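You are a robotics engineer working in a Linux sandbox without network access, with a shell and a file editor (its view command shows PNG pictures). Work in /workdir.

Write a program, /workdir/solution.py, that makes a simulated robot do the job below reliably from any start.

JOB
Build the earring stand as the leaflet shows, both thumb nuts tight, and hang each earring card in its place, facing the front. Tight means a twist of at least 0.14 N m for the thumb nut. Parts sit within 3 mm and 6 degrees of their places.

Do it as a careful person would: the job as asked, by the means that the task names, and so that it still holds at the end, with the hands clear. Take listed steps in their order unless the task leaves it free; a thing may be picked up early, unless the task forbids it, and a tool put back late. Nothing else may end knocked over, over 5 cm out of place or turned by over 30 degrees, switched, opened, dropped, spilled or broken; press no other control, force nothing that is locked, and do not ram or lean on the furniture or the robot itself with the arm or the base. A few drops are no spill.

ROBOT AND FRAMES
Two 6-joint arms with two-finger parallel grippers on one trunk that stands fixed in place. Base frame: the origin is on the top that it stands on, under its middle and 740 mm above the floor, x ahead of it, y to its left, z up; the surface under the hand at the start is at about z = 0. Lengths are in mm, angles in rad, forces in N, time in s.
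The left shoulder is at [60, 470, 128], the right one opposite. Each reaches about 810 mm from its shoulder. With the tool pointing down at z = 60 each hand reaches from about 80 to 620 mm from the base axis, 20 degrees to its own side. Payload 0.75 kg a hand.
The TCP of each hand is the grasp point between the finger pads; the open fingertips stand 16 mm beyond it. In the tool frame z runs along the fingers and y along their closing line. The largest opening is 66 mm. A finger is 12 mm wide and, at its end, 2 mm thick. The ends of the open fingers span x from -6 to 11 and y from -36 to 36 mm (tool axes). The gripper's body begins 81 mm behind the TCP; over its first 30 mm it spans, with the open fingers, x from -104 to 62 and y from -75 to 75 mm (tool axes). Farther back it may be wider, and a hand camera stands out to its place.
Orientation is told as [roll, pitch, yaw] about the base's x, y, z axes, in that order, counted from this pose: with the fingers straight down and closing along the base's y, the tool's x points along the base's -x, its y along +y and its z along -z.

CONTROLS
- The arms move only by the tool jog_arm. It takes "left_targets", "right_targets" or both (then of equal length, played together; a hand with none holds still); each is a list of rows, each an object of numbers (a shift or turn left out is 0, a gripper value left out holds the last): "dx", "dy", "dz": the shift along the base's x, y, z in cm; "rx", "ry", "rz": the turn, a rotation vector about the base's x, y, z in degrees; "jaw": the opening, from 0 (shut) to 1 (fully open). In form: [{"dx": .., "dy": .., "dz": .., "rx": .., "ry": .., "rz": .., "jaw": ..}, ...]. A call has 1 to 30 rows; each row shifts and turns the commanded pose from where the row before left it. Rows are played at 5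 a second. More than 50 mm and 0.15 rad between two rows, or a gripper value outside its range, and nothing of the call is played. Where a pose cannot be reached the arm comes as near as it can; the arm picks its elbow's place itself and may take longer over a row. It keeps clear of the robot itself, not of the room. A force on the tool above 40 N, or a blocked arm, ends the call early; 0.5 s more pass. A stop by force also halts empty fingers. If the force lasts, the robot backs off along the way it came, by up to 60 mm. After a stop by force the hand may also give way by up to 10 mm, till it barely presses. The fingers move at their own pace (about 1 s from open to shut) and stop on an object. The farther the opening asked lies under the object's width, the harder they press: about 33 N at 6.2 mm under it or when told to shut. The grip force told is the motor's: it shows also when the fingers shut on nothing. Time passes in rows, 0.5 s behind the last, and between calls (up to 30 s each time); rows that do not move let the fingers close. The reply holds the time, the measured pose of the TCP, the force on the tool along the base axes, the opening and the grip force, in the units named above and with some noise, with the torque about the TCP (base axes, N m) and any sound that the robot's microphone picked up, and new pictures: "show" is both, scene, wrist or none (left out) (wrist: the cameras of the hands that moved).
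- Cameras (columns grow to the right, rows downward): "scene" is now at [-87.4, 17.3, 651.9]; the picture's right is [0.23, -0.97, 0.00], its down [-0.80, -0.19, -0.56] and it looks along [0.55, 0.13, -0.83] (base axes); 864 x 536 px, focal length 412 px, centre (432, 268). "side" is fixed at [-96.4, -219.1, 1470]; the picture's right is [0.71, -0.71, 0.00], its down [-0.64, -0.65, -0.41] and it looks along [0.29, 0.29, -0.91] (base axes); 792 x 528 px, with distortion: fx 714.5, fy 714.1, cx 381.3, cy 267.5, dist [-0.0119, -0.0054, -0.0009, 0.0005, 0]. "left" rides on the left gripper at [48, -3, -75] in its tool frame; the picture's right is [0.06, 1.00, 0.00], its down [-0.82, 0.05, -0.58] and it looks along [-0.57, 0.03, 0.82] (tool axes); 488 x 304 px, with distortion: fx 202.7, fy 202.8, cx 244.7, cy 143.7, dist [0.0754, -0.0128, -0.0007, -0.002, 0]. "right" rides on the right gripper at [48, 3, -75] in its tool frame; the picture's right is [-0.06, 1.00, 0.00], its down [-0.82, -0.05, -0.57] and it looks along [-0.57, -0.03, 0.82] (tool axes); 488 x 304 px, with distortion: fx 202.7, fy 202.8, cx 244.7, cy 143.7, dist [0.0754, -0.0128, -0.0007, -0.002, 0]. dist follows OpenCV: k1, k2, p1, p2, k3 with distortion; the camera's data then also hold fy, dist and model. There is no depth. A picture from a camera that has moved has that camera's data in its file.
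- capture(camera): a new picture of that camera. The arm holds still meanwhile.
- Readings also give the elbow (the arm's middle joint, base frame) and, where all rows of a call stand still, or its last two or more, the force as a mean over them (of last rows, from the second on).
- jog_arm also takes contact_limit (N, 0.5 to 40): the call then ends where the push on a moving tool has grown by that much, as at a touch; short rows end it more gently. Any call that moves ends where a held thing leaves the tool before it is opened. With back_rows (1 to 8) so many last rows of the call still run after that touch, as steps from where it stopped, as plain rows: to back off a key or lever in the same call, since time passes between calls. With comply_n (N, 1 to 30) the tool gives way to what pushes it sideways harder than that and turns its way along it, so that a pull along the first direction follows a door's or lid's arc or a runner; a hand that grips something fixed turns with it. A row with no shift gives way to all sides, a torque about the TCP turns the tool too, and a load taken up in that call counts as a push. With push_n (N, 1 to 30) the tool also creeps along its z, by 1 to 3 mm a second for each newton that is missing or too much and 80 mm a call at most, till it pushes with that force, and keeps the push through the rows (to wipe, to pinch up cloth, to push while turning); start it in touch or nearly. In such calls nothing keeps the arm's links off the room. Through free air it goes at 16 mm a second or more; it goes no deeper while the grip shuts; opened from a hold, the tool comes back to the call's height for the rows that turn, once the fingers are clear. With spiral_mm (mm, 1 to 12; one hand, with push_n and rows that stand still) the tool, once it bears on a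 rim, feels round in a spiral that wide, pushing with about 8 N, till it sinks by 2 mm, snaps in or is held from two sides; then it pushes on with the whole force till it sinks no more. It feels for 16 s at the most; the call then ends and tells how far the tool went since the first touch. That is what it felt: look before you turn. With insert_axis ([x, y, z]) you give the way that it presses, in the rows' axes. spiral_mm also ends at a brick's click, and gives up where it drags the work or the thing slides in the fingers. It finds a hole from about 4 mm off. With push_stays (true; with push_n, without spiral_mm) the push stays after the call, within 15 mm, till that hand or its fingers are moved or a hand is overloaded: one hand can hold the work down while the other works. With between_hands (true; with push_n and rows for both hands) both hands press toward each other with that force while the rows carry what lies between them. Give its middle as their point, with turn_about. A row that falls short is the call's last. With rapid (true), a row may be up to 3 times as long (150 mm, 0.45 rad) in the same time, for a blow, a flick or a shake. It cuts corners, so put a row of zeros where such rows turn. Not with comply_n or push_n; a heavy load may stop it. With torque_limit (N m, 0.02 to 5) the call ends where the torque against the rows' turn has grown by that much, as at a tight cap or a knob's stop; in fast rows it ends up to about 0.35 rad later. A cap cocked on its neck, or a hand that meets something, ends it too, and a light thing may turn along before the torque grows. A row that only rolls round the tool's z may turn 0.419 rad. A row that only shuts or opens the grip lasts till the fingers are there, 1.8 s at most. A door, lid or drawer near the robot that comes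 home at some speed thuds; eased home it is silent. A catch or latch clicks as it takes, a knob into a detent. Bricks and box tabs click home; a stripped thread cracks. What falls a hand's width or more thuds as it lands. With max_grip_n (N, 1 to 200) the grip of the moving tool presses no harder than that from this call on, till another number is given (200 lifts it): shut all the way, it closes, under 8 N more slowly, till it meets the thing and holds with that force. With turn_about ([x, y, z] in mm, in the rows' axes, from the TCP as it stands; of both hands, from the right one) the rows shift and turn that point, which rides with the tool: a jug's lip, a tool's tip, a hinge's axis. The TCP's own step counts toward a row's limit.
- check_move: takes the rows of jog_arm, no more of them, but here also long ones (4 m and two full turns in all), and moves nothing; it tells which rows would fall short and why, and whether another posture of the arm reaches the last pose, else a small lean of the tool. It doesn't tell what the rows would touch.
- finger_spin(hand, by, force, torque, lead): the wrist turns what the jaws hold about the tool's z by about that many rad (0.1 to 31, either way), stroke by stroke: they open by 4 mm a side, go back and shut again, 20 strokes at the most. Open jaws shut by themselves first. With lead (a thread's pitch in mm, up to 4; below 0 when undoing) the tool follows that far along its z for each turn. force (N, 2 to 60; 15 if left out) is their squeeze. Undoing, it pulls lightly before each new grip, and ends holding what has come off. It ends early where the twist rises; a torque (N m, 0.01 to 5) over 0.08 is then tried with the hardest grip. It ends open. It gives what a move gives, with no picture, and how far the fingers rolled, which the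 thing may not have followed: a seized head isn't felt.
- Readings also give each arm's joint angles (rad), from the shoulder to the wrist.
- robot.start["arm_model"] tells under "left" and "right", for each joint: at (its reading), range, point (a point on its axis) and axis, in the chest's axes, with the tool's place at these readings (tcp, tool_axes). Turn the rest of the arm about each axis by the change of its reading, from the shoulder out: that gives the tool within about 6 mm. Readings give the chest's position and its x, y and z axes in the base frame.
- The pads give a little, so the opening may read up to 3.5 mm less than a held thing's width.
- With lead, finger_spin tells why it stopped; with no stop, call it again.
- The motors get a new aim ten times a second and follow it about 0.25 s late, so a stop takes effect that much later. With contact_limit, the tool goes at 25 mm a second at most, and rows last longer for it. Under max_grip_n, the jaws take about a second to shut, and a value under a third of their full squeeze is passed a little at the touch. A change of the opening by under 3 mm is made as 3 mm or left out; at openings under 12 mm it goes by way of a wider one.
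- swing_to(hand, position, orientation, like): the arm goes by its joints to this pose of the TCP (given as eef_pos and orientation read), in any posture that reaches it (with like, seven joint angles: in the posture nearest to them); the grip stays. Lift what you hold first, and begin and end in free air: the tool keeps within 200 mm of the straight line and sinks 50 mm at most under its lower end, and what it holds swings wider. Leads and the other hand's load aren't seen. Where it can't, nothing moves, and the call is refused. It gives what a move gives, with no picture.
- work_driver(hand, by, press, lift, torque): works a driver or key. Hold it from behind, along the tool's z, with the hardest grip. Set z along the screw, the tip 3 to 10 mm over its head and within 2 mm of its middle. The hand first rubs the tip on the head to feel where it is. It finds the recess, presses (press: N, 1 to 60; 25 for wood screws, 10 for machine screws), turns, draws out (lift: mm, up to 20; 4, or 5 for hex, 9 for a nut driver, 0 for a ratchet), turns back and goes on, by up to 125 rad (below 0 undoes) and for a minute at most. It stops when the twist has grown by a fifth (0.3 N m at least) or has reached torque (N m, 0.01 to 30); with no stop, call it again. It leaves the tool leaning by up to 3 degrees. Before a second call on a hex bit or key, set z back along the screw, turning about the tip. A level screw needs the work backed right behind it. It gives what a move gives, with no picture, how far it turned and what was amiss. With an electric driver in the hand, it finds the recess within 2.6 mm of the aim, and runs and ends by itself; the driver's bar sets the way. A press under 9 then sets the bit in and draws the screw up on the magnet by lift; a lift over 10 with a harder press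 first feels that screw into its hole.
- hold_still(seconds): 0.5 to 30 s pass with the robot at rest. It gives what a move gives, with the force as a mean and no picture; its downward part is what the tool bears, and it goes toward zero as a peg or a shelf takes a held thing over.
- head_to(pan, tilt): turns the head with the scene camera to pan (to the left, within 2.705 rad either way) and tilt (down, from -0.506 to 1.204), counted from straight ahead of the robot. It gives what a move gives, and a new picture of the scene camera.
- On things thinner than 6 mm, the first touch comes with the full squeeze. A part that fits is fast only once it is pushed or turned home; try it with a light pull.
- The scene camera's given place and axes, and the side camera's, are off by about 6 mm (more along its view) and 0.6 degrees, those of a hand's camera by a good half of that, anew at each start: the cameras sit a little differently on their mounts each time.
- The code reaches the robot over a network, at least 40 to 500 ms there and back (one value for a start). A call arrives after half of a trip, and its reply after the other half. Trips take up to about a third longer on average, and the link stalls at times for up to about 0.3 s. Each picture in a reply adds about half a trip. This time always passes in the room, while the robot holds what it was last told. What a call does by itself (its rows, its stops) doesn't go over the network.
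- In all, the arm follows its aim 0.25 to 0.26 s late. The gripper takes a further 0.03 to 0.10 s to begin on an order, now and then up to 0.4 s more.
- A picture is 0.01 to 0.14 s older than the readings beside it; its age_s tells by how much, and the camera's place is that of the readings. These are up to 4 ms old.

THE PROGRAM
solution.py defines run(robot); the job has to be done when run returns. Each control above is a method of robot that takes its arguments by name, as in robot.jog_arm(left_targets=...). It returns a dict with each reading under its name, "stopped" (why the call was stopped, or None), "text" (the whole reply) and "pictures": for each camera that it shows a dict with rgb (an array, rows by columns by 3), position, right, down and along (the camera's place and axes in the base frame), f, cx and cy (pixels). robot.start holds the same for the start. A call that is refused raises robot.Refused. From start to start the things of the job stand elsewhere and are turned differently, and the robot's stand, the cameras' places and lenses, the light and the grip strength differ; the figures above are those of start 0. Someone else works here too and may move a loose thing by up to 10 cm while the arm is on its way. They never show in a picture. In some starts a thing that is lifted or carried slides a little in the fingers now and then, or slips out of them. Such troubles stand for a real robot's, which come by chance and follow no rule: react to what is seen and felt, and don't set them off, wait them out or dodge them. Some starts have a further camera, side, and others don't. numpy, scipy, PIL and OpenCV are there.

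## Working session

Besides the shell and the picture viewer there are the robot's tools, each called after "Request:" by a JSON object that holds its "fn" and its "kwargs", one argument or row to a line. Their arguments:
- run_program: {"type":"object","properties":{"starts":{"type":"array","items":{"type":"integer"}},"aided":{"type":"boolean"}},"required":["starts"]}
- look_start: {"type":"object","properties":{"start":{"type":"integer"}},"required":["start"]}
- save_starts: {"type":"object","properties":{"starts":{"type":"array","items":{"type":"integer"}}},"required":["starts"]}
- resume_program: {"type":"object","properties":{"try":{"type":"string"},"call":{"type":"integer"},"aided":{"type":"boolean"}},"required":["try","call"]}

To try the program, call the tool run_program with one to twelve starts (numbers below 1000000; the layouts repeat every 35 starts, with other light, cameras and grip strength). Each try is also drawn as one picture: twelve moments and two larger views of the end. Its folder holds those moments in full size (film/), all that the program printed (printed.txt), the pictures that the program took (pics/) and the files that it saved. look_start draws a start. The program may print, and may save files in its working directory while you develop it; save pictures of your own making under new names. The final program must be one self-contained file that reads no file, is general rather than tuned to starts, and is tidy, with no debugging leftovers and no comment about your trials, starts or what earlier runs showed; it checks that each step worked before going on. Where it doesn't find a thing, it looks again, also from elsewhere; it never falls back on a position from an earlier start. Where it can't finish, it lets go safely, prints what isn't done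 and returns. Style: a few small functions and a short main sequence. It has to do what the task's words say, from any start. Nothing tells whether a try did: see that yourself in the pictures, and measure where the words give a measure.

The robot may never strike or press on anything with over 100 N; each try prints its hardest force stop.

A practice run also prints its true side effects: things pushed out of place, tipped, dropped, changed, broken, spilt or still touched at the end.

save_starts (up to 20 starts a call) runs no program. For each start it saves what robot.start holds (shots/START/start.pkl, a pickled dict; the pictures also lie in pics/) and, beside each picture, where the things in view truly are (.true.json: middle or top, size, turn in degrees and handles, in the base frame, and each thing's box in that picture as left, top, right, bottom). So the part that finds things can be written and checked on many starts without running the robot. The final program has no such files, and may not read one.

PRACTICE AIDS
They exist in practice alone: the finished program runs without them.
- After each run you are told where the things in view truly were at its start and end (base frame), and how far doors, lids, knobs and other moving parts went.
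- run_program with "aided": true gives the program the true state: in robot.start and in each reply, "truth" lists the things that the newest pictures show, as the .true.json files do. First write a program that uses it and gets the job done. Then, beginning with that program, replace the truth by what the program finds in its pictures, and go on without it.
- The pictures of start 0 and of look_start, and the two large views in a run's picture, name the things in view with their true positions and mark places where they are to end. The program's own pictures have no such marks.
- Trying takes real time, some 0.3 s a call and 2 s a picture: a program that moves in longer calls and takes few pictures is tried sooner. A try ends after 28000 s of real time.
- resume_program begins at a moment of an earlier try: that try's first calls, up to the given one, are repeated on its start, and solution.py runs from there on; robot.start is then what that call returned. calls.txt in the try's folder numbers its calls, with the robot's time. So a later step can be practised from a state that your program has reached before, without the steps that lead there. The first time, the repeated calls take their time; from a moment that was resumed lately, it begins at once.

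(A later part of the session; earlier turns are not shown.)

```bash
cd /workdir && cat src/a_geom.py src/b_parts.py src/c_view.py
```

```text
from functools import cached_property, lru_cache
from itertools import product

import cv2
import numpy as np
from numpy.linalg import inv, norm
from scipy.spatial import KDTree
from scipy.spatial.transform import Rotation


# ---------------------------------------------------------------- poses (4x4, mm)

def pose(at=(0, 0, 0), rpy=(0, 0, 0)):
    m = np.eye(4)
    m[:3, :3] = Rotation.from_euler("xyz", rpy, degrees=True).as_matrix()
    m[:3, 3] = at
    return m


def from_vec(v):
    m = np.eye(4)
    m[:3, :3] = Rotation.from_rotvec(v[3:]).as_matrix()
    m[:3, 3] = v[:3]
    return m


def to_vec(m):
    return np.r_[m[:3, 3], Rotation.from_matrix(m[:3, :3]).as_rotvec()]


def place(m, points):
    return np.asarray(points, float) @ m[:3, :3].T + m[:3, 3]


def adjoint(m):
    """Carries a small motion (shift, turn) from the frame m into its parent frame."""
    r = m[:3, :3]
    return np.block([[r, np.cross(m[:3, 3], r.T).T], [np.zeros((3, 3)), r]])


def spread(mm, deg):
    """Covariance of a small motion with these standard deviations."""
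    return np.diag(np.r_[np.broadcast_to(mm, 3), np.radians(np.broadcast_to(deg, 3))] ** 2)


def moved(cov, m):
    return adjoint(m) @ cov @ adjoint(m).T


def unit(v):
    return v / np.maximum(norm(v, axis=-1, keepdims=True), 1e-9)


# ---------------------------------------------------------------- shapes

class Shape:
    """Flat faces (corners, normal, colour) and edges (two ends, the normals of both sides)."""

    def __init__(self, faces=(), edges=()):
        self.faces, self.edges = list(faces), list(edges)

    def __add__(self, other):
        return Shape(self.faces + other.faces, self.edges + other.edges)

    def at(self, m):
        r = m[:3, :3]
        return Shape([(place(m, p), r @ n, c) for p, n, c in self.faces],
                     [np.r_[place(m, e[:2]), e[2:] @ r.T] for e in self.edges])

    @cached_property
    def points(self):
        """Points on the surface, about 4 mm apart."""
        lines = []
        for p, _, _ in self.faces:
            lines += list(np.linspace(p[:2], p[:1:-1], int(norm(p[2] - p[1]) / 4) + 2) if len(p) == 4
                          else zip(p, np.roll(p, -1, 0)))
        points = np.concatenate([np.linspace(a, b, int(norm(b - a) / 4) + 2) for a, b in lines])
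        return points[np.unique(np.round(points / 1.5), axis=0, return_index=True)[1]]

    @cached_property
    def middle(self):
        return (self.points.min(0) + self.points.max(0)) / 2


def loft(lower, upper, colour):
    """The solid between two flat outlines with matching corners."""
    a, b = np.array(lower, float), np.array(upper, float)
    up = unit(np.cross(a, np.roll(a, -1, 0)).sum(0))
    if up @ (b - a).sum(0) < 0:
        a, b, up = a[::-1], b[::-1], -up
    a2, b2 = np.roll(a, -1, 0), np.roll(b, -1, 0)
    out = unit(np.cross(b2 - a, b - a2))
    faces, edges = [(a, -up, colour), (b, up, colour)], []
    for i, n in enumerate(out):
        faces.append((np.array([a[i], a2[i], b2[i], b[i]]), n, colour))
        edges += [np.array([a[i], a2[i], n, -up]), np.array([b[i], b2[i], n, up]),
                  np.array([a[i], b[i], n, out[i - 1]])]
    return Shape(faces, edges)


def plate(outline, axis, lo, hi, colour):
    return loft(np.insert(np.array(outline, float), axis, lo, 1),
                np.insert(np.array(outline, float), axis, hi, 1), colour)


def rectangle(x0, x1, y0, y1):
    return [(x0, y0), (x1, y0), (x1, y1), (x0, y1)]


def circle(x, y, r, n=16):
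    t = np.arange(n) * 2 * np.pi / n
    return np.c_[x + r * np.cos(t), y + r * np.sin(t)]


def box(x0, x1, y0, y1, z0, z1, colour):
    return plate(rectangle(x0, x1, y0, y1), 2, z0, z1, colour)


def patch(outline, z, colour):
    """A hole or mark in a level face."""
    p, up = np.insert(np.array(outline, float), 2, z + 0.05, 1), np.array([0, 0, 1.])
    return Shape([(p, up, colour)], [np.array([a, b, up, 0 * up]) for a, b in zip(p, np.roll(p, -1, 0))])


# ---------------------------------------------------------------- the parts (mm)
# Stand frame: x to the right and y to the back as seen from the front, z up from the table.

NEAR = 12
TABLE, WALNUT, BIRCH, STEEL = (200, 170, 110), (102, 80, 60), (200, 165, 105), (150, 150, 150)
HOLE, RUBBER, MASK, BRASS = (30, 22, 18), (35, 35, 35), (4, 4, 4), (200, 160, 50)
SHADE, PAPER, MIRROR = (90, 68, 40), (235, 235, 235), (165, 128, 52)
CARD_COLOURS = {"black": ((58, 56, 52), (60, 75, 150), (125, 120, 110)),  # the card, its stones and its leaves
                "cream": ((235, 225, 180), (75, 115, 60), (135, 105, 40)),
                "teal": ((60, 140, 130), (210, 120, 60), (150, 85, 50)),
                "pink": ((230, 152, 150), (215, 200, 160), (145, 110, 40))}
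TOP, SIDE_X, STUD_Y, STUD_TOP, FOOT = 16, 85, -72, 33, 8
NOTCHES = [(-24, 62), (14, 90), (52, 118), (78, 146)]  # (y, height) on a side: three rails, the sign


def notch(at, level, half, depth, chamfer):
    c = np.sign(depth) * chamfer
    return [(at - half - chamfer, level), (at - half, level + c), (at - half, level + depth),
            (at + half, level + depth), (at + half, level + c), (at + half + chamfer, level)]


def base_shape():
    shape = box(-104, 104, -90, 90, 0, TOP, WALNUT)
    for x in (-SIDE_X, SIDE_X):
        shape += patch(rectangle(x - 3.45, x + 3.45, 23.5, 64.5), TOP, HOLE)
        shape += plate(circle(x, STUD_Y, 2.55), 2, TOP, STUD_TOP, STEEL)
    return shape


def side_shape():
    outline = [(-56, 0)]
    for y, z in NOTCHES:
        outline += [(y - 12 if z < 140 else 68, z), *notch(y, z, 1.87, -8, 0.8), (min(y + 12, 87), z)]
    outline += [(87, 0), (64, 0), (64, -10), (24, -10), (24, 0)]
    return (plate(outline, 0, -3, 3, BIRCH) + box(-11, 11, -83, -50, 0, FOOT, BIRCH)
            + patch(circle(0, STUD_Y, 3), FOOT, HOLE))


def bar_shape(height, colour):
    outline = [(-98, 0), *notch(-SIDE_X, 0, 3.5, 6, 2.3), *notch(SIDE_X, 0, 3.5, 6, 2.3), (98, 0)]
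    return plate(outline + [(98, height), (-98, height)], 1, -1.5, 1.5, colour)


def rack_shape():
    shape = box(-56, 128, -108, 92, 0, 16, BIRCH)
    for y in (-66, 50):
        for x0, x1 in ((26, 34), (38, 60), (64, 86), (90, 112), (116, 124)):
            shape += box(x0, x1, y - 4, y + 4, 16, 29.5, BIRCH)
    for x in (-40, 0):
        shape += patch(rectangle(x - 3.45, x + 3.45, 21.5, 62.5), 16, HOLE) + box(x - 2, x + 2, -76, -72, 16, 23, STEEL)
    return shape


def card_shape(colour):
    """The origin is under the middle of the hook, where the rail's top comes."""
    outline = [(-3.95, -48.4), (-2.35, -48.4), (-2.35, 0), (2.35, 0), (2.35, -6), (4.2, -10), (5.2, -9.5),
               (3.95, -6), (3.95, 1.6), (-3.95, 1.6)]
    paper, stone, leaf = CARD_COLOURS[colour]
    earrings = Shape()
    for x in (-8.3, 8.3):
        earrings += patch(circle(x, -9.8, 4.4, 8), 5.2, stone)
        earrings += patch([(x, -14.5), (x - 4.3, -18), (x - 4.3, -24), (x, -31), (x + 4.3, -24), (x + 4.3, -18)], 5, leaf)
    return plate(outline, 0, -18, 18, paper) + earrings.at(pose(rpy=(90, 0, 0)))


def tray_shape():
    shape = box(-78, 78, -80, 80, 0, 18, BIRCH)
    for y in (-56, 0, 56):
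        shape += patch(rectangle(-78, 78, y - 2.4, y + 2.4), 18, SHADE)
    return shape


@lru_cache(64)
def fingers(width, colour=MASK):
    """Both fingers in the tool frame: all of them as a mask, or their tapered ends to be fitted."""
    rings = [(-0.9, 9.1, 0.07, 1.3, 15.3), (-17.4, 18.7, 4.7, 22.4, -32), (-26, 27, 7, 28, -56), (-22, 22, 5, 28, -80)]
    shape = Shape()
    for sign in (-1, 1):
        ends = [[(x, sign * (y + width / 2), r[4]) for x, y in rectangle(*r[:4])] for r in rings]
        for lower, upper in zip(ends, ends[1:] if colour == MASK else ends[1:2]):
            shape += loft(lower, upper, colour)
    shape.edges = [e for e in shape.edges if e[:2, 2].max() > 0
                   and not any(p[0] > 15 and abs(p[1]) < width / 2 + 10 for p in e[:2])]
    return shape


PALM = (box(-40, 40, -75, 75, -90, -81, MASK) + box(-104, -40, -38, 38, -90, -81, MASK)
        + box(30, 66, -24, 24, -70, -60, MASK))
BASE, SIDE, RACK = base_shape(), side_shape(), rack_shape()
TRAY, CARDS = tray_shape(), {colour: card_shape(colour) for colour in CARD_COLOURS}
NUT_FAR = plate(circle(0, 0, 10.5, 24), 2, 3.5, 12, BRASS) + patch(circle(0, 0, 2.75), 12, HOLE)
NUT = Shape(plate(circle(0, 0, 11, 24), 2, 4, 12.8, MIRROR).faces) + patch(circle(0, 0, 10.9, 24), 13, MIRROR)
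WHOLE_NUT = (plate(circle(0, 0, 10.9, 24), 2, 4, 13, MIRROR) + plate(circle(0, 0, 5.5), 2, 0, 4, MIRROR)
             + patch(circle(0, 0, 2.6), 13, HOLE) + patch(circle(0, 0, 2.6), 0, HOLE).at(pose(rpy=(180, 0, 0))))
LEAFLET = box(-205, 205, 0, 1.5, 0, 310, PAPER).at(pose(rpy=(-33, 0, 0)))
RAIL, SIGN = bar_shape(20, BIRCH), bar_shape(46, WALNUT)


# ---------------------------------------------------------------- pictures

class View:
    """A picture without lens distortion, in which shapes can be drawn and fitted."""

    def __init__(self, picture):
        self.focal = np.array([picture["f"], picture.get("fy", picture["f"])])
        self.centre = np.array([picture["cx"], picture["cy"]])
        k = np.diag([*self.focal, 1.])
        k[:2, 2] = self.centre
        self.size = np.array(picture["rgb"].shape[1::-1])
        maps = cv2.initUndistortRectifyMap(k, np.array(picture.get("dist", np.zeros(5)), float), None, k,
                                           tuple(self.size), cv2.CV_32FC1)
        self.rgb = cv2.remap(picture["rgb"], *maps, cv2.INTER_CUBIC, borderMode=cv2.BORDER_REPLICATE)
        self.valid = ((maps[0] > 2) & (maps[0] < self.size[0] - 3) & (maps[1] > 2) & (maps[1] < self.size[1] - 3))
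        self.light = self.rgb.astype(np.float32) + 18
        u, _, v = np.linalg.svd(np.c_[picture["right"], picture["down"], picture["along"]])
        self.pose = np.eye(4)
        self.pose[:3, :3], self.pose[:3, 3] = u @ v, picture["position"]

    def pixels(self, points):
        return points[..., :2] / np.maximum(points[..., 2:], 1e-3) * self.focal + self.centre

    def rays(self, uv):
        xy = (np.asarray(uv, float) - self.centre) / self.focal
        return np.concatenate([xy, np.ones_like(xy[..., :1])], -1)

    def sample(self, image, uv):
        uv = uv.astype(np.float32)
        return cv2.remap(image, uv[..., 0], uv[..., 1], cv2.INTER_LINEAR, borderMode=cv2.BORDER_REPLICATE)

    def lookup(self, image, uv):
        u, v = np.moveaxis(np.clip(np.rint(uv), 0, self.size - 1).astype(int), -1, 0)
        return image[v, u]

    def draw(self, bodies):
        """For (shape, pose in the camera frame) pairs: the face seen in each pixel, and for each
        face its body, its plane (dotted with a ray it gives 1 / depth) and its expected log colour."""
        w, h = self.size
        face, near = np.zeros((h, w), int), np.zeros((h, w), np.float32)
        body, planes, colours = [-1], [np.zeros(3)], [TABLE]
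        xs, ys = (np.arange(w) - self.centre[0]) / self.focal[0], (np.arange(h) - self.centre[1]) / self.focal[1]
        for k, (shape, m) in enumerate(bodies):
            for corners, normal, colour in shape.faces:
                n = m[:3, :3] @ normal
                corners = place(m, corners)
                offset = n @ corners[0]
                if offset > -1e-3 or corners[:, 2].max() < NEAR:
                    continue
                uv = self.pixels(clip_near(corners))
                (x0, y0), (x1, y1) = np.clip([uv.min(0), uv.max(0) + 2], 0, self.size).astype(int)
                if x1 <= x0 or y1 <= y0:
                    continue
                inside = np.zeros((y1 - y0, x1 - x0), np.uint8)
                cv2.fillPoly(inside, [np.rint((uv - (x0, y0)) * 16).astype(np.int32)], 1, shift=4)
                plane = n / offset
                here = plane[0] * xs[x0:x1] + plane[1] * ys[y0:y1, None] + plane[2]
                here = np.minimum(here, 1 / max(corners[:, 2].min(), NEAR))
                front = (inside > 0) & (here > near[y0:y1, x0:x1])
                near[y0:y1, x0:x1][front], face[y0:y1, x0:x1][front] = here[front], len(body)
                body.append(k)
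                planes.append(plane)
                colours.append(np.array(colour) * (0.62 + 0.38 * (self.pose[2, :3] @ n)))
        return face, np.array(body), np.array(planes), np.log(np.array(colours) + 18)

    def edge_points(self, shape, m, drawing, step=5.):
        """Points on the shape's visible edges, with their direction in the picture and expected contrast."""
        face, body, planes, colours = drawing
        e = np.array(shape.edges)
        eye = inv(m)[:3, 3] - e[:, 0]
        front = np.einsum("eij,ej->ei", e[:, 2:], eye) > 0
        crease = (e[:, 2] * e[:, 3]).sum(1) < 0.87
        e = e[front.any(1) & (crease | ~front.all(1))]
        count = np.ceil(norm(e[:, 1] - e[:, 0], axis=1) / 0.5).astype(int)
        which = np.repeat(np.arange(len(e)), count)
        share = np.concatenate([(np.arange(n) + 0.5) / n for n in count])[:, None]
        along = e[which, 1] - e[which, 0]
        points = e[which, 0] + share * along
        q = place(m, points)
        uv = self.pixels(q)
        run = self.pixels(place(m, points + along / count[which, None])) - uv
        seen = (q[:, 2] > NEAR) & self.lookup(self.valid, uv)
        length = np.cumsum(norm(run, axis=1) * seen) // step
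        keep = np.flatnonzero(seen & (np.diff(length, prepend=0) > 0))
        points, q, uv, tangent = points[keep], q[keep], uv[keep], unit(run[keep])
        normal = tangent[:, ::-1] * (-1, 1)
        sides = [self.lookup(face, uv + s * 1.6 * normal) for s in (-1, 1)]
        hidden = (planes[self.lookup(face, uv)] * q).sum(1) > 1.02
        hidden &= np.any([(planes[s] * q).sum(1) > 1.02 for s in sides], 0)
        alike = (norm(planes[sides[0]] - planes[sides[1]], axis=1) < 1e-6) & (
            colours[sides[0]] == colours[sides[1]]).all(1)
        masked = cv2.dilate((colours[:, 0] < np.log(MASK[0] + 18.5))[face].astype(np.uint8), np.ones((7, 7)))
        ok = ~hidden & ~alike & (self.lookup(masked, uv) == 0)
        return points[ok], normal[ok], (colours[sides[1]] - colours[sides[0]])[ok]

    def edge_strength(self, uv, normal, contrast, reach):
        """Across each point, in half pixels: how strongly the picture steps as expected (0 to 1)."""
        across = np.arange(-2 * reach - 1, 2 * reach + 2)[None, :, None] / 2 * normal[:, None]
        tangent = normal[:, None, ::-1] * (1, -1)
        strip = np.mean([self.sample(self.light, uv[:, None] + across + t * tangent) for t in range(-2, 3)], 0)
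        step, rise = np.log(strip[:, 2:] / strip[:, :-2]), norm(strip[:, 2:] - strip[:, :-2], axis=2)
        size = norm(step, axis=2)
        agree = np.einsum("nkc,nc->nk", step, unit(contrast)) / np.maximum(size, 1e-6)
        trust = np.where(agree > -0.2, 1, 1 - np.clip(norm(contrast, axis=1, keepdims=True) / 0.5 - 0.3, 0, 0.8))
        left, mid, right = rise[:, :-2], rise[:, 1:-1], rise[:, 2:]
        peak = np.pad((mid >= left) & (mid > right), ((0, 0), (1, 1)))
        fine = np.pad(0.5 * (left - right) / np.minimum(left - 2 * mid + right, -1e-6), ((0, 0), (1, 1)))
        strength = peak * trust * (trust * size) ** 2 / ((trust * size) ** 2 + 0.07 ** 2)
        return strength, (np.arange(size.shape[1]) + np.clip(fine, -1, 1)) / 2 - reach

    def slopes(self, m, points, normal):
        """Pixels that each point moves across its edge for a small motion of its body."""
        q = place(m, points)
        g = normal * self.focal / q[:, 2:]
        g = np.c_[g, -(g * q[:, :2]).sum(1) / q[:, 2]] @ m[:3, :3]
        return np.c_[g, np.cross(points, g)]


def clip_near(corners):
    if corners[:, 2].min() >= NEAR:
        return corners
    out = []
    for a, b in zip(corners, np.roll(corners, -1, 0)):
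        if a[2] >= NEAR:
            out.append(a)
        if (a[2] >= NEAR) != (b[2] >= NEAR):
            out.append(a + (b - a) * (NEAR - a[2]) / (b[2] - a[2]))
    return np.array(out)


def best_motion(strength, where, slopes, cov, offset, search):
    """The small motion that brings most points onto edges; with search, sought over the whole of cov."""
    reach = (strength.shape[1] - 1) / 4
    rows, weight = np.arange(len(slopes)), inv(cov)

    def polish(x, widths):
        for width in widths:
            fit = strength * np.exp(-0.5 * ((where - (slopes @ x)[:, None]) / width) ** 2)
            k = fit.argmax(1)
            w = fit[rows, k] / (fit[rows, k] + 0.2) * 0.6 / width ** 2
            information = slopes.T @ (slopes * w[:, None])
            x = np.linalg.solve(information + weight, slopes.T @ (w * where[rows, k]) - weight @ offset)
        return fit[rows, k].sum() - (x + offset) @ weight @ (x + offset), x, information, fit[rows, k]

    starts = [np.zeros(6)]
    if search:
        rng, root, grid = np.random.default_rng(0), np.linalg.cholesky(cov), np.arange(strength.shape[1]) / 2
        tries = rng.normal(size=(3000, 6)) * 1.2
        for width, scatter in ((3., 0.4), (1.8, 0.15), (1.2, 0.)):
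            kernel = np.exp(-0.5 * ((grid[:, None] - grid) / width) ** 2)
            soft = np.pad(np.tanh(strength @ kernel), ((0, 0), (1, 1))).astype(np.float32)
            soft[:, 1:-1] -= 0.5 * soft[:, 1:-1].mean(1, keepdims=True)
            k = np.clip(np.rint(((tries @ root.T - offset) @ slopes.T + reach) * 2) + 1, 0, soft.shape[1] - 1)
            best = tries[np.argsort((tries ** 2).sum(1) - soft[rows, k.astype(int)].sum(1))[:30]]
            tries = np.repeat(best, 60, 0) + rng.normal(size=(1800, 6)) * scatter
        starts += list(best[::2] @ root.T - offset)
    return max((polish(x, (2, 1.5, 1, 1, 0.8, 0.8)) for x in starts), key=lambda result: result[0])[1:]


class Fit:
    """Moves a shape from its guessed pose in the camera frame onto the edges in a view.
    cov is the doubt of the guess, in the shape's frame; others are bodies that may hide it."""

    def __init__(self, view, shape, guess, cov, others=(), search=True):
        self.pose, self.cov, self.information = guess, cov, np.zeros((6, 6))
        self.count, self.share = 0, 0.
        for wide in (search, False, False):
            if wide or self.count == 0 or norm(slopes @ x) > 0.7 * np.sqrt(self.count):
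                drawing = view.draw([(shape, self.pose), *others])
                points, normal, contrast = view.edge_points(shape, self.pose, drawing)
            self.count = len(points)
            if self.count < 8:
                self.share = 0.
                return
            slopes = view.slopes(self.pose, points, normal)
            doubt = np.sqrt(((slopes @ cov) * slopes).sum(1))
            reach = int(np.clip(3 * np.percentile(doubt, 90), 5, 45)) if wide else 5
            strength, where = view.edge_strength(view.pixels(place(self.pose, points)), normal, contrast, reach)
            x, self.information, match = best_motion(strength, where, slopes, cov,
                                                     to_vec(inv(guess) @ self.pose), wide)
            self.pose = self.pose @ from_vec(x)
        self.points, self.match, self.share = points, match, match.mean()
        self.cov = inv(self.information + inv(cov))
```

```bash
cd /workdir && cat src/c_wsearch.py src/d_arm.py src/e_world.py
```

```text
def edge_maps(view, others):
    """How strongly the picture brightens near each pixel, for 16 directions; and the same for either sense."""
    level = cv2.GaussianBlur(np.log(view.light), (0, 0), 0.7)
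    gx, gy = (cv2.Sobel(level, cv2.CV_32F, *order) / 4 for order in ((1, 0), (0, 1)))
    k = (gx ** 2 + gy ** 2).argmax(2)[..., None]
    gx, gy = (np.take_along_axis(g, k, 2)[..., 0] for g in (gx, gy))
    size = np.hypot(gx, gy) + 1e-6
    strength = size ** 2 / (size ** 2 + 0.12 ** 2) * view.valid * (view.draw(others)[0] == 0)
    maps = []
    for angle in np.arange(16) * np.pi / 8:
        facing = np.clip((gx * np.cos(angle) + gy * np.sin(angle)) / size, 0, 1) ** 8
        near = cv2.blur(cv2.dilate((strength * facing).astype(np.float32), np.ones((3, 3))), (3, 3))
        maps.append(np.pad(near - 0.8 * cv2.blur(near, (21, 21)), 1))
    maps = np.array(maps)
    return np.concatenate([maps, np.maximum(maps[:8], maps[8:])])


def candidates(view, maps, shape, centre, reach, turns):
    """Poses of a shape that stands within reach of the centre, by how well its edges match; the best first."""
    to_view = inv(view.pose)
    step = 2.4 * place(to_view, centre[:3, 3])[2] / view.focal[0]
    shifts = np.stack(np.meshgrid(*[np.arange(-reach, reach + 1, step)] * 2, [0]), -1).reshape(-1, 3)
    in_view, found = (shifts @ to_view[:3, :3].T).astype(np.float32), []
    for turn in turns:
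        m = to_view @ pose(centre[:3, 3], (0, 0, turn)) @ pose(-centre[:3, 3]) @ centre
        points, normal, contrast = view.edge_points(shape, m, view.draw([(shape, m)]), 2.)
        if len(points) < 8:
            continue
        some = np.linspace(0, len(points) - 1, min(len(points), 130)).astype(int)
        rise = contrast[some].mean(1)
        kind = np.rint(np.arctan2(*(normal[some] * np.where(rise < 0, -1, 1)[:, None]).T[::-1]) * 8 / np.pi).astype(int)
        kind = np.where(abs(rise) > 0.45, kind % 16, 16 + kind % 8)
        for fine in (-8, -4, 0, 4, 8) if len(turns) > 1 else (0,):
            m = pose(centre[:3, 3], (0, 0, turn + fine)) @ pose(-centre[:3, 3]) @ centre
            uv = view.pixels(place(to_view @ m, points[some]).astype(np.float32) + in_view[:, None])
            u, v = np.moveaxis(np.clip(uv + 1.5, 0, view.size + 1).astype(int), -1, 0)
            score = maps[kind, v, u].mean(1)
            found += [(score[k], pose(shifts[k]) @ m) for k in np.argsort(-score)[:40]]
    best = []
    for _, m in sorted(found, key=lambda item: -item[0]):
        if all(norm(to_vec(inv(other) @ m) / (15, 15, 15, 1, 1, 0.3)) > 1 for other in best):
            best.append(m)
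            if len(best) == 8:
                break
    return best


def likeness(view, shape, m, others):
    """How well the colours of a shape at this pose, and of the table round it, go with the picture's (-1 to 1)."""
    face, body, _, colours = view.draw([(shape, m), *others])
    own = (body[face] == 0).astype(np.uint8)
    area = (cv2.dilate(own, np.ones((7, 7))) > 0) & (body[face] <= 0) & view.valid
    if area.sum() < 20:
        return 0.
    expected, seen = colours[face[area]], np.log(view.light[area])
    expected, seen = expected - expected.mean(0), seen - seen.mean(0)
    return (expected * seen).sum() / max(norm(expected) * norm(seen), 1e-6)


def find(view, shape, centre, reach, others, least):
    """The pose of a shape that stands on the table within reach of the centre, or None."""
    best = None
    for m in candidates(view, edge_maps(view, others), shape, pose((*centre, 0)), reach, range(0, 360, 20))[:3]:
        cov = moved(spread(5, 0.6), inv(m) @ view.pose) + spread((3, 3, 0.1), (0.1, 0.1, 2))
        fit = Fit(view, shape, inv(view.pose) @ m, cov, others)
        score = fit.share + likeness(view, shape, fit.pose, others)
        if score > least:
            least, best = score, view.pose @ fit.pose
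    return best


# ---------------------------------------------------------------- the arm

DOWN = np.diag([-1., 1, -1, 1])
CAMERA = pose((48, -3, -75)) @ from_vec(np.r_[0, 0, 0, np.radians([-28.06, -26.44, 83.61])])
TIP = pose((-4, 0, -15.3))  # from between the fingertips to the TCP
JOINTS = [0, 1, 3, 4, 5, 6]
BANDS = np.radians([0.2, 0.5, 0.4, 0.1, 0.12, 0.25])  # how far each joint stops short of its aim


class Trouble(Exception):
    """A step did not work."""


class Arm:
    """Moves an arm along paths of joint angles. It learns how far the joints sag and lag, and aims ahead by that."""

    def __init__(self, robot, hand):
        self.robot, self.hand = robot, hand
        model = robot.start["arm_model"][hand]
        chest = np.array(robot.start["chest position"])
        self.zero, self.range = np.array(model["at"])[JOINTS], np.array(model["range"])[JOINTS]
        self.axes, self.points = unit(np.array(model["axis"])[JOINTS]), np.array(model["point"])[JOINTS] + chest
        self.home = pose(model["tcp"] + chest)
        self.home[:3, :3] = Rotation.from_matrix(np.array(model["tool_axes"]).T).as_matrix()
        self.shoulder = self.points[1]
        self.read(robot.start)
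        self.lag = np.r_[np.zeros(6), np.radians([1, 0.5]), BANDS]
        self.doubt = np.diag(np.r_[np.zeros(6), np.radians([0.4, 0.3]), BANDS / 3] ** 2)
        self.restart()

    def chain(self, q):
        """The tool's pose at these joint angles, and how it shifts and turns with each of them."""
        r, t, axes, points = np.eye(3), np.zeros(3), [], []
        for axis, point, angle in zip(self.axes, self.points, q - self.zero):
            axes.append(r @ axis)
            points.append(r @ point + t)
            turn = cv2.Rodrigues(axis * angle)[0]
            r, t = r @ turn, t + r @ (point - turn @ point)
        m = np.eye(4)
        m[:3, :3], m[:3, 3] = r @ self.home[:3, :3], r @ self.home[:3, 3] + t
        return m, np.c_[np.cross(axes, m[:3, 3] - np.array(points)), axes].T

    def bearing(self, point):
        return np.arctan2(*(point - self.shoulder)[1::-1])

    def posture(self, tool, q=None):
        """The joint angles for a pose: those nearest to q, or else with the elbow up."""
        if q is None:
            swing = self.bearing(tool[:3, 3])
            q = np.array([swing, 0.3, 1.3, 0, 1.5, swing - turn_about_z(tool @ DOWN)])
            q[[0, 5]] *= self.axes[0, 2]
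        for _ in range(14):
            m, jacobian = self.chain(q)
            step = np.linalg.solve(jacobian, difference(tool, m))
            q = q + step * min(1, 0.5 / max(abs(step).max(), 1e-9))
            if abs(step).max() < 2e-3:
                return np.r_[q[:5], wrap(q[5])]
        raise Trouble("a pose is out of the arm's reach")

    def read(self, reply):
        self.reply, self.width = reply, reply[self.hand + "_grip_width"]
        tool = pose(reply[self.hand + "_eef_pos"], np.degrees(reply[self.hand + "_orientation"])) @ DOWN
        self.q = self.posture(tool, np.array(reply[self.hand + "_joint angles"])[JOINTS])

    def paced(self, waypoints, speed):
        """Joint angles, row by row, that lead through the waypoints, easing in and out."""
        waypoints = np.array([self.goal, *waypoints])
        places = np.array([self.chain(q)[0][:3, 3] for q in waypoints])
        times = np.maximum(norm(np.diff(places, axis=0), axis=1) / speed, abs(np.diff(waypoints, axis=0)).max(1) / 0.125)
        times = np.r_[0, np.cumsum(times + 1e-6)]
        count = int(np.ceil(times[-1] + min(times[-1], 2)))
        pace = np.minimum(np.minimum(np.arange(count) + 1, count - np.arange(count)), 3)
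        return np.array([np.interp(np.cumsum(pace) / pace.sum() * times[-1], times, j) for j in waypoints.T]).T

    def lags(self, q):
        """What each figure of the lag adds to the joints' aim: an offset of the command, sag and friction."""
        tool, jacobian = self.chain(q)
        axes, sag = np.eye(6), np.zeros((6, 2))
        axes[3:, 3:], sag[1, 0], sag[2, 1] = tool[:3, :3], jacobian[2, 1] / 500, jacobian[2, 2] / 300
        return np.c_[np.linalg.solve(jacobian, axes), sag, np.diag(self.way)]

    def restart(self):
        """At first, and after a stop, the arm is aimed about where it is."""
        self.goal, self.way, self.missed = self.q, np.zeros(6), np.zeros(6)
        self.lag[:6], self.doubt[:6], self.doubt[:, :6] = 0, 0, 0
        self.doubt[:6, :6] = spread(2.5, 0.7)
        self.command = self.chain(self.q + self.lags(self.q) @ self.lag)[0]

    def rows(self, path, nudge=0):
        """The rows that take the arm's goal along a path."""
        rows = []
        for q in path:
            moving = abs(q - self.goal) > 8e-4
            self.goal, self.way = np.where(moving, q, self.goal), np.where(moving, np.sign(q - self.goal), self.way)
            before, self.command = self.command, self.chain(self.goal + self.lags(self.goal) @ self.lag + nudge)[0]
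            step = difference(self.command, before)
            parts = int(max(norm(step[:3]) / 49, norm(step[3:]) / 0.148)) + 1
            rows += [row(step / parts) for _ in range(parts)]
        return rows

    def roll(self, angle, rate):
        """The rows that turn the last joint alone to this angle, by rate degrees each."""
        turn = self.chain(self.goal + self.lags(self.goal)[:, 6:] @ self.lag[6:])[1][3:, 5] * (angle - self.goal[5])
        self.command[:3, :3] = Rotation.from_rotvec(turn).as_matrix() @ self.command[:3, :3]
        self.goal, count = np.r_[self.goal[:5], angle], int(norm(turn) / np.radians(rate)) + 1
        return [row(np.r_[0, 0, 0, turn / count]) for _ in range(count)]

    def relax(self):
        """The rows that leave the arm resting where it is, pulling in no direction."""
        self.goal, self.way = self.q, np.zeros(6)
        return self.rows([self.q])

    def send(self, rows, **options):
        """Plays rows; tells whether they ran to their end."""
        rows = rows + [{}]
        for k in range(0, len(rows), 30):
            self.read(self.robot.jog_arm(**{self.hand + "_targets": rows[k:k + 30]}, **options))
            if self.reply["stopped"]:
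                self.restart()
                return False
        return True

    def follow(self, path, jaw=None, pressing=False, nudge=0):
        """Plays a path. When pressing, the aim stays beyond where the tool has come to rest."""
        start, rows = self.q, self.rows(path, nudge) or [{}]
        if jaw is not None:
            rows[len(rows) // 2].update(opening(jaw))
        if not self.send(rows):
            raise Trouble("a move was cut short: " + self.reply["stopped"])
        if not pressing:
            self.missed, h = wrap(self.goal - self.q), self.lags(self.goal)
            noise = np.where(abs(self.q - start) > 0.01, 0.0035, 0.01) + np.maximum(abs(self.missed) - 0.02, 0)
            gain = self.doubt @ h.T @ inv(h @ self.doubt @ h.T + np.diag(noise ** 2))
            self.lag, self.doubt = self.lag + gain @ (self.missed + nudge), self.doubt - gain @ h @ self.doubt
            self.doubt[:6, :6] += spread(0.15, 0.03)
            self.goal = self.q

    def swing(self, tool, like):
        """Goes by the joints to a pose, in a posture like the given one."""
        turns = Rotation.from_matrix((tool @ DOWN)[:3, :3]).as_euler("xyz")
        self.read(self.robot.swing_to(hand=self.hand, position=tool[:3, 3].tolist(), orientation=turns.tolist(),
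                                      like=np.insert(self.posture(tool, like), 2, 0).tolist()))
        self.restart()

    def grip(self, width, force=200):
        self.send([opening(width)], max_grip_n=force)

    def twist(self):
        """The torque against a clockwise turn of the fingers."""
        return -self.chain(self.q)[0][:3, 2] @ self.reply[self.hand + "_torque"]


def row(step):
    return dict(zip(("dx", "dy", "dz", "rx", "ry", "rz"), np.r_[step[:3] / 10, np.degrees(step[3:])].tolist()))


def opening(width):
    return {"jaw": min(width / 66, 1.)}


def difference(a, b):
    """The shift and the turn, along the base's axes, that take pose b to pose a."""
    return np.r_[a[:3, 3] - b[:3, 3], Rotation.from_matrix(a[:3, :3] @ b[:3, :3].T).as_rotvec()]


def turn_about_z(m):
    return np.arctan2(m[1, 0], m[0, 0])


def upright(m):
    return pose(m[:3, 3], (0, 0, np.degrees(turn_about_z(m))))


def tilt(m):
    """By how many degrees a pose's z axis leans."""
    return np.degrees(np.arccos(np.clip(m[2, 2], -1, 1)))


def wrap(angle):
    return (angle + np.pi) % (2 * np.pi) - np.pi


def hand_at(tips, yaw=0, pitch=0, roll=0):
    """The tool's pose with the fingertips at a point, pointing down; at yaw 0 its camera is on the -x side."""
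    return pose(tips, (roll, pitch, yaw)) @ DOWN @ TIP


def raised(m, height):
    return pose((0, 0, height)) @ m


# ---------------------------------------------------------------- where things are

class World:
    """A Kalman filter over the errors of the arm's readings, the hand camera's mount and the places of
    the frames that hold the parts. Every fit in a hand picture refines all of them."""

    OFFSET, FLEX, SHIFT, MOUNT, PLAY = slice(0, 6), slice(6, 8), slice(8, 11), slice(11, 17), slice(17, 26)
    FLAT = ("stand", "rack", "tray")  # these lie on the table; the right hand and a stray part may be turned any way
    FRAMES = {name: slice(26 + 6 * k, 32 + 6 * k) for k, name in enumerate(FLAT + ("vise", "stray"))}
    PLAY_SIZE = np.r_[np.radians([0.1, 0.1, 0.15, 0.4, 0.3, 0.2]), 0.5, 0.5, 0.7]

    def __init__(self, arm):
        self.arm, self.x, self.seen_at, self.origins = arm, np.zeros(56), arm.q, {}
        self.cov = np.diag(np.r_[np.radians([1.5, 1.5, 2, 2, 3, 3, 0.5, 0.5]), [2] * 3, [3] * 3,
                                 np.radians([0.5] * 3), self.PLAY_SIZE, [0] * 30] ** 2)

    def put(self, name, m, mm, deg):
        s = self.FRAMES[name]
        self.origins[name] = raised(upright(m), -m[2, 3]) if name in self.FLAT else m
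        self.x[s], self.cov[s], self.cov[:, s] = 0, 0, 0
        self.loosen(name, mm, deg)

    def loosen(self, name, mm, deg):
        s = self.FRAMES[name]
        self.cov[s, s] += spread((mm, mm, 0), (0, 0, deg)) if name in self.FLAT else spread(mm, deg)

    def error(self, q, x):
        flex = np.r_[0, x[self.FLEX] * (np.sin(q[1]), np.sin(q[1] + q[2]) - 1), 0, 0, 0]
        return x[self.OFFSET] + x[self.PLAY][:6] + flex

    def shift(self, x):
        return pose(x[self.SHIFT] + x[self.PLAY][6:])

    def tool_at(self, q, x=None):
        x = self.x if x is None else x
        return self.shift(x) @ self.arm.chain(q + self.error(q, x))[0]

    def joints(self, tool):
        """What the joints read when the tool truly is at this pose."""
        q = self.arm.posture(inv(self.shift(self.x)) @ tool)
        q -= self.error(q - self.error(q, self.x), self.x)
        if q[2] < 0.36 or (q[:5] < self.arm.range[:5, 0]).any() or (q[:5] > self.arm.range[:5, 1] - 0.02).any():
            raise Trouble("a pose is out of the arm's reach")
        return np.r_[q[:5], wrap(q[5])]

    def where(self, name="tool", x=None):
        x = self.x if x is None else x
        if name == "table":
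            return np.eye(4)
        if name in self.FRAMES:
            return self.origins[name] @ from_vec(x[self.FRAMES[name]])
        tool = self.tool_at(self.arm.q, x)
        return tool if name == "tool" else tool @ from_vec(x[self.MOUNT]) @ CAMERA

    def seen(self, name, x=None):
        return inv(self.where("camera", x)) @ self.where(name, x)

    def forget_play(self):
        keep = np.ones(len(self.x))
        keep[self.PLAY] = 0.97 * np.exp(-abs(self.arm.q - self.seen_at).max() / 0.4)
        self.x, self.cov, self.seen_at = self.x * keep, self.cov * np.outer(keep, keep), self.arm.q
        self.cov[self.PLAY, self.PLAY] += np.diag((1 - keep[self.PLAY] ** 2) * self.PLAY_SIZE ** 2)

    def doubt(self, name):
        guess = self.seen(name)
        h = np.array([to_vec(inv(guess) @ self.seen(name, self.x + d)) for d in np.eye(len(self.x)) * 1e-5]).T * 1e5
        return guess, h, h @ self.cov @ h.T + spread(0.1, 0.04)

    def observe(self, view, name, shape, others, least):
        guess, h, cov = self.doubt(name)
        fit = Fit(view, shape, guess, cov, others)
        if fit.share >= least:
            gain = self.cov @ h.T @ inv(cov)
            self.x = self.x + gain @ to_vec(inv(guess) @ fit.pose)
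            self.cov = self.cov - gain @ (cov - fit.cov) @ gain.T
        return fit.share
```

```bash
cd /workdir && cat src/f_cell.py src/g_survey.py src/h_sides.py
```

```text
# ---------------------------------------------------------------- the hand among the parts

class Part:
    """A thing with its pose in a frame: the stand, the rack, the tray, the table or the tool."""

    def __init__(self, name, shape, frame, at=np.eye(4)):
        self.name, self.shape, self.frame, self.at = name, shape, frame, at
        self.taken_from, self.sought_at = None, None


class Relief:
    """The height of (shape, pose) pairs as seen from above, on a grid."""

    CORNER, STEP, SIZE = np.array([-100, -400]), 2, np.array([430, 630])

    def __init__(self, bodies):
        height = np.zeros(self.SIZE, np.float32)
        for shape, m in bodies:
            for corners, normal, _ in shape.faces:
                corners, n = place(m, corners), m[:3, :3] @ normal
                grid = (corners[:, :2] - self.CORNER) / self.STEP
                (i0, j0), (i1, j1) = np.clip([grid.min(0), grid.max(0) + 2], 0, self.SIZE).astype(int)
                if n[2] > 0.03 and i1 > i0 and j1 > j0:
                    inside = np.zeros((i1 - i0, j1 - j0), np.uint8)
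                    cv2.fillPoly(inside, [np.rint((grid - (i0, j0))[:, ::-1] * 16).astype(np.int32)], 1, shift=4)
                    i, j = np.ogrid[i0:i1, j0:j1]
                    z = corners[0, 2] - ((i - grid[0, 0]) * n[0] + (j - grid[0, 1]) * n[1]) * self.STEP / n[2]
                    np.maximum(height[i, j], np.minimum(z, corners[:, 2].max()) * inside, out=height[i0:i1, j0:j1])
        self.maps = {0: height}

    def under(self, points, margin=0):
        """The greatest height within the margin of each point."""
        if margin not in self.maps:
            disc = cv2.getStructuringElement(cv2.MORPH_ELLIPSE, (margin // self.STEP * 2 + 1,) * 2)
            self.maps[margin] = cv2.dilate(self.maps[0], disc)
        grid = np.clip(np.rint((points[..., :2] - self.CORNER) / self.STEP), 0, self.SIZE - 1).astype(int)
        return self.maps[margin][grid[..., 0], grid[..., 1]]

    def lift(self, points, margin=0):
        """How far the points must rise to be above everything within the margin."""
        return (self.under(points, margin) - points[..., 2]).max(-1)


class Cell:
    """The left arm, which does the work, its camera, the right arm and all the parts."""

    def __init__(self, robot):
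        self.robot, self.arm, self.right = robot, Arm(robot, "left"), Arm(robot, "right")
        self.world, self.parts, self.view, self.tray_trail = World(self.arm), [], None, []

    def add(self, *part):
        self.parts.append(Part(*part))
        return self.parts[-1]

    def named(self, name):
        return [part for part in self.parts if part.name == name]

    def where(self, part):
        return self.world.where(part.frame) @ part.at

    def middle(self, part):
        return place(self.where(part), part.shape.middle)

    def within(self, part, frame):
        return inv(self.world.where(frame)) @ self.where(part)

    def hand_over(self, part, frame):
        part.at, part.frame = self.within(part, frame), frame

    def bodies(self, parts):
        frames = {frame: self.world.seen(frame) for frame in {part.frame for part in parts}}
        return [(fingers(self.arm.width), self.world.seen("tool"))] + [(p.shape, frames[p.frame] @ p.at) for p in parts]

    def look(self, *frames):
        """Takes a hand picture and refines the places of these frames; tells how well each was seen."""
        self.view = View(self.robot.capture(camera="left")["pictures"]["left"])
        self.world.forget_play()
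        return [self.observe(frame) for frame in frames]

    def picture(self):
        """The last hand picture, with the camera's place as it is now known."""
        self.view.pose = self.world.where("camera")
        return self.view

    def observe(self, frame, least=0.45):
        if frame == "tool":
            return self.world.observe(self.picture(), frame, fingers(self.arm.width, RUBBER), [], least)
        firm = [part for part in self.parts if part.frame == frame and (frame != "stand" or part.name not in CARDS)]
        shape = sum((part.shape.at(part.at) for part in firm), Shape())
        return self.world.observe(self.picture(), frame, shape, self.bodies([p for p in self.parts if p not in firm]), least)

    def track(self, frame):
        """Takes a hand picture in which this frame has to be found, though it may have shifted."""
        self.look()
        world, before, results = self.world, (self.world.x, self.world.cov), []
        for mm, deg in ((1.5, 0.5), (4, 1.5), (10, 5)):
            world.x, world.cov = (array.copy() for array in before)
            world.loosen(frame, mm, deg)
            results.append((self.observe(frame, 0.38) - mm / 200, world.x, world.cov))
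            if results[-1][0] > 0.58:
                break
        share, world.x, world.cov = max(results, key=lambda result: result[0])
        if share < 0.38:
            raise Trouble(f"the {frame} is not where it was")

    def seize(self, part, width, slack=1.5, force=200):
        """Shuts the fingers on a part that is this thick; if the right hand holds it, that lets go."""
        opened = self.arm.width
        self.arm.grip(0, force)
        if abs(self.arm.width - width) > slack:
            self.arm.grip(opened)
            raise Trouble(f"the {part.name} is not between the fingers")
        if self.right.width < 10:
            self.right.grip(40)
        part.taken_from = part.frame, part.at
        self.hand_over(part, "tool")

    def release(self, part, width, frame, at):
        self.arm.grip(width)
        part.frame, part.at = frame, at

    def locate(self, part, cov, least=0.45, guesses=()):
        """Refines a part's pose within its frame from the last picture; if it fits badly, further guesses are tried."""
        frame, others = self.world.seen(part.frame), self.bodies([p for p in self.parts if p is not part])
        best = Fit(self.picture(), part.shape, frame @ part.at, cov, others)
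        for guess in guesses if best.share < 0.55 else ():
            fit = Fit(self.view, part.shape, frame @ guess, cov, others)
            best = fit if fit.share > max(best.share + 0.04, 0.48) else best
        if best.share >= least:
            part.at = inv(frame) @ best.pose
        return best.share >= least

    def locate_held(self, part, least=0.4, swivel=21):
        """A held part can slide and swivel between the pads."""
        slips = [inv(TIP) @ pose((0, 0, out), (0, turn, 0)) @ TIP @ part.at
                 for turn in sorted(range(-swivel, swivel + 1, 7), key=abs) for out in (0, 5)[:1 + (abs(turn) < 25)]]
        return self.locate(part, moved(spread((2, 0.4, 2), (1, 2.5, 0.7)), inv(part.at) @ inv(TIP)), least, slips[1:])

    def straight(self, target, end):
        """Poses along the straight way from the arm's goal to a target with the joint angles end."""
        start, here = self.arm.goal, self.world.tool_at(self.arm.goal)[:3, 3]
        count = int(max(norm(target[:3, 3] - here) / 20, abs(end - start).max() / 0.2)) + 1
        poses = []
        for share in np.linspace(0, 1, count + 1):
            poses.append(self.world.tool_at(start + share * (end - start)))
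            poses[-1][:3, 3] = here + share * (target[:3, 3] - here)
        return poses

    def leaning(self, tool):
        """The pose itself or, where it is out of reach, with the fingers leant outward; and its joint angles."""
        tips = tool @ inv(TIP)
        axis = unit(np.cross(tips[:3, 3] - self.arm.shoulder, (0, 0, 1)))
        for lean in np.radians(np.arange(0, 40, 3)):
            leant = from_vec(np.r_[0, 0, 0, axis * lean]) @ tips
            leant[:3, 3] = tips[:3, 3]
            try:
                return leant @ TIP, self.world.joints(leant @ TIP)
            except Trouble:
                continue
        raise Trouble("a pose is out of the arm's reach")

    def play(self, poses, speed, **options):
        path = np.array([self.arm.goal] + [self.leaning(m)[1] for m in poses])
        path[:, 5] = np.clip(np.unwrap(path[:, 5]), *(self.arm.range[5] * 0.997))
        self.arm.follow(self.arm.paced(path[1:], speed), **options)

    def go(self, *targets, speed=15, **options):
        """Short straight moves through the targets."""
        poses = [self.world.tool_at(self.arm.goal)]
        for target in targets:
            start, step = poses[-1], to_vec(inv(poses[-1]) @ target)
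            count = int(max(norm(step[:3]) / 20, norm(step[3:]) / 0.2)) + 1
            poses += [start @ from_vec(step * (k + 1) / count) for k in range(count)]
        self.play(poses[1:], speed, **options)

    def settle(self, target, mm, tries=3):
        """Goes to the target, and again until the tool rests within mm of it."""
        nudge = 0
        for _ in range(tries):
            self.go(target, nudge=nudge)
            if norm(difference(target, self.world.where())[:3] * (1, 1, 0.6)) < mm:
                return
            nudge = nudge + np.clip(0.4 * self.arm.missed, -0.003, 0.003)
        if self.world.where()[2, 3] > target[2, 3] + 8:
            raise Trouble("the hand is blocked")

    def relief(self, but=()):
        return Relief([(p.shape, self.where(p)) for p in self.parts if p.frame != "tool" and p not in but])

    def travel(self, target, jaw=None, **options):
        """Goes to the target over everything that stands in the way: straight up, across, straight down."""
        poses = self.straight(*self.leaning(target))
        load = [place(part.at, part.shape.points) for part in self.parts if part.frame == "tool"]
        hand, relief = np.concatenate([fingers(max(self.arm.width, jaw or 0)).points, PALM.points, *load]), self.relief()
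        need = np.array([m[2, 3] + max(relief.lift(place(m, hand), 26) + 18, 0) for m in poses])
        need = np.maximum(need, np.maximum(np.r_[need[1:], 0], np.r_[0, need[:-1]]))
        need = np.minimum(np.maximum.accumulate(need), np.maximum.accumulate(need[::-1])[::-1])
        up, down = ([raised(poses[k], z) for z in np.arange(0, need[k] - poses[k][2, 3], 25)] for k in (0, -1))
        across = [raised(m, z - m[2, 3]) for m, z in zip(poses, need)]
        self.play(up[1:] + across + down[::-1], 38, jaw=jaw, **options)

    def awkwardness(self, tool, width, relief):
        """A mark for a pose: the lean that it needs, a wrist near its limit and a lack of room count against it."""
        try:
            leant, q = self.leaning(tool)
        except Trouble:
            return 100
        cramped = sum(weight * (relief.lift(points, margin) + margin / 2 > 0)
                      for points in (place(leant, fingers(width).points), place(leant, PALM.points))
                      for margin, weight in ((0, 4), (2, 2), (4, 1), (8, 1), (12, 1), (18, 1)))
        strained = 12 * max(0.65 - q[2], 0) + 40 * max(abs(q[5]) - 2.8, 0) + abs(q[5]) / 9
        at_mast = max(45 - norm(place(leant, PALM.points)[:, :2], axis=1).min(), 0)
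        return np.degrees(norm(difference(leant, tool)[3:])) + 3 * cramped + strained + at_mast

    def easiest(self, tools, width, marks=0, but=()):
        relief = self.relief(but)
        return tools[np.argmin(np.array([self.awkwardness(tool, width, relief) for tool in tools]) + marks)]

    def carrying(self, part, target):
        """The tool's pose that puts the held part at the target."""
        return target @ inv(part.at)


# ---------------------------------------------------------------- finding things

TRAY_ROWS = [("black", "cream", "teal"), ("cream", "pink", "black"), ("black", "teal", "pink")]
WORK_MIDDLE, WORK_REACH = np.array([310, 220]), 330


def tray_slot(column, row):
    return pose((56 * (column - 1), 56 * (row - 1), 6), (-4, 0, 0)) @ pose((0, 3.15, 48.4))


def list_parts(cell):
    cell.add("base", BASE, "stand")
    cell.add("rack", RACK, "rack")
    cell.add("tray", TRAY, "tray")
    for x in (0, -40):
        cell.add("side", SIDE, "rack", pose((x, -2, 16)))
    for x in (114, 88, 62):
        cell.add("rail", RAIL, "rack", pose((x, -8, 22), (0, 0, 90)))
    cell.add("sign", SIGN, "rack", pose((36, -8, 22), (0, 0, 90)))
    for row, colours in enumerate(TRAY_ROWS):
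        for column, colour in enumerate(colours):
            cell.add(colour, CARDS[colour], "tray", tray_slot(column, row))


def clear_view(arm, position):
    """Takes a hand up and out of the head camera's way."""
    arm.follow(arm.paced([arm.q - (0, 0.15, 0, 0, -0.15, 0), arm.posture(pose(position) @ DOWN)], 38), jaw=66)


def head_view(cell, pan=0.35):
    reply = cell.robot.head_to(pan=pan, tilt=0.98)
    cell.arm.read(reply)
    return View(reply["pictures"]["scene"])


def shape_of(cell, frame):
    return sum((part.shape.at(part.at) for part in cell.parts if part.frame == frame), Shape())


def seen_from(cell, view, but=None):
    return [(p.shape, inv(view.pose) @ cell.where(p)) for p in cell.parts if p.frame != but]


def find_nuts(cell, view, centre, reach):
    maps = edge_maps(view, seen_from(cell, view))
    return candidates(view, maps, NUT_FAR, pose((*centre, 0)), reach, [0])


def looking_at(point, distance, azimuth, elevation, aside=15):
    """The tool's pose from which the hand camera sees a point, so many degrees aside from the fingers' direction."""
    ray = pose(rpy=(0, elevation, azimuth))[:3, 0]
    tool = pose(rpy=(0, elevation + aside - 90, azimuth)) @ DOWN
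    return pose(point - ray * distance - tool[:3, :3] @ CAMERA[:3, 3]) @ tool


def survey(cell):
    list_parts(cell)
    clear_view(cell.right, (330, -450, 240))
    clear_view(cell.arm, (200, 640, 270))
    view = head_view(cell)
    for frame, centre in (("stand", (320, 200)), ("rack", (350, 470)), ("tray", (400, 0))):
        m = find(view, shape_of(cell, frame), centre, 190, [], 1.0)
        if m is None:
            raise Trouble(f"the {frame} is not to be seen")
        cell.world.put(frame, m, 8, 1.5)
    for m in find_nuts(cell, view, (270, 60), 180)[:2]:
        cell.add("nut", NUT, "table", m)
    m = candidates(view, edge_maps(view, seen_from(cell, view)), LEAFLET, pose((500, 200, 0), (0, 0, -90)), 130, [0])[0]
    cell.world.put("vise", VISE, 0, 0)
    cell.add("vise", WRIST, "vise")
    note_vise(cell)
    cell.add("leaflet", LEAFLET, "table", view.pose @ Fit(view, LEAFLET, inv(view.pose) @ m, spread((10, 15, 2), (5, 0.3, 3)), seen_from(cell, view)).pose)
    middle = cell.world.where("stand")[:3, 3]
    for azimuth, jaw, frames in ((0, 66, ("tool", "stand", "rack", "tray")), (50, 35, ("tool", "stand", "rack")),
                                 (-70, 66, ("stand", "tray"))):
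        cell.travel(looking_at(middle, 250, azimuth, 72), jaw=jaw)
        cell.look(*frames)


# ---------------------------------------------------------------- the steps

SIDE_GRIP = hand_at((0, -37, 42), 90, -4)


def take_side(cell, side):
    cell.travel(raised(cell.where(side) @ SIDE_GRIP, 32), jaw=32)
    cell.track(side.frame)
    if not cell.locate(side, spread(1, 1), 0.35):
        raise Trouble("a side is not where it was")
    cell.settle(cell.where(side) @ SIDE_GRIP, 2.5)
    cell.seize(side, 5.2)
    cell.go(raised(cell.world.where(), 25))


def seat_side(cell, side, x):
    def at(dx, dy, height, turn=0):
        target = pose((x + dx, STUD_Y + dy, TOP + height), (0, 0, turn)) @ pose((0, -STUD_Y, 0))
        return cell.carrying(side, cell.world.where("stand") @ target)

    def height():
        return place(cell.within(side, "stand"), (0, STUD_Y, 0))[2] - TOP

    cell.travel(at(-np.sign(x) * 18, -12, 28))
    for _ in range(8):
        cell.track("stand")
        cell.locate_held(side)
        cell.settle(at(0, 0, 22), 1.2)
        cell.go(at(0, 0, 12), speed=5, pressing=True)
        if height() < 15:
            cell.go(at(0, 0, 5), speed=5, pressing=True)
            if height() > 7:
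                cell.go(*[at(0, 0, 5, turn) for turn in (1.5, -1.5, 0)], speed=2, pressing=True)
        if height() < 7:
            cell.go(at(0, 0, -2), speed=5, pressing=True)
            if height() < 2.5:
                break
        cell.go(at(0, 0, 26), at(-np.sign(x) * 18, -12, 28))
    else:
        raise Trouble("a side does not go onto its stud")
    cell.go(at(0, 0, 0), pressing=True)
    cell.release(side, 24, "stand", pose((x, 0, TOP)))
    cell.go(raised(cell.world.where(), 30))
```

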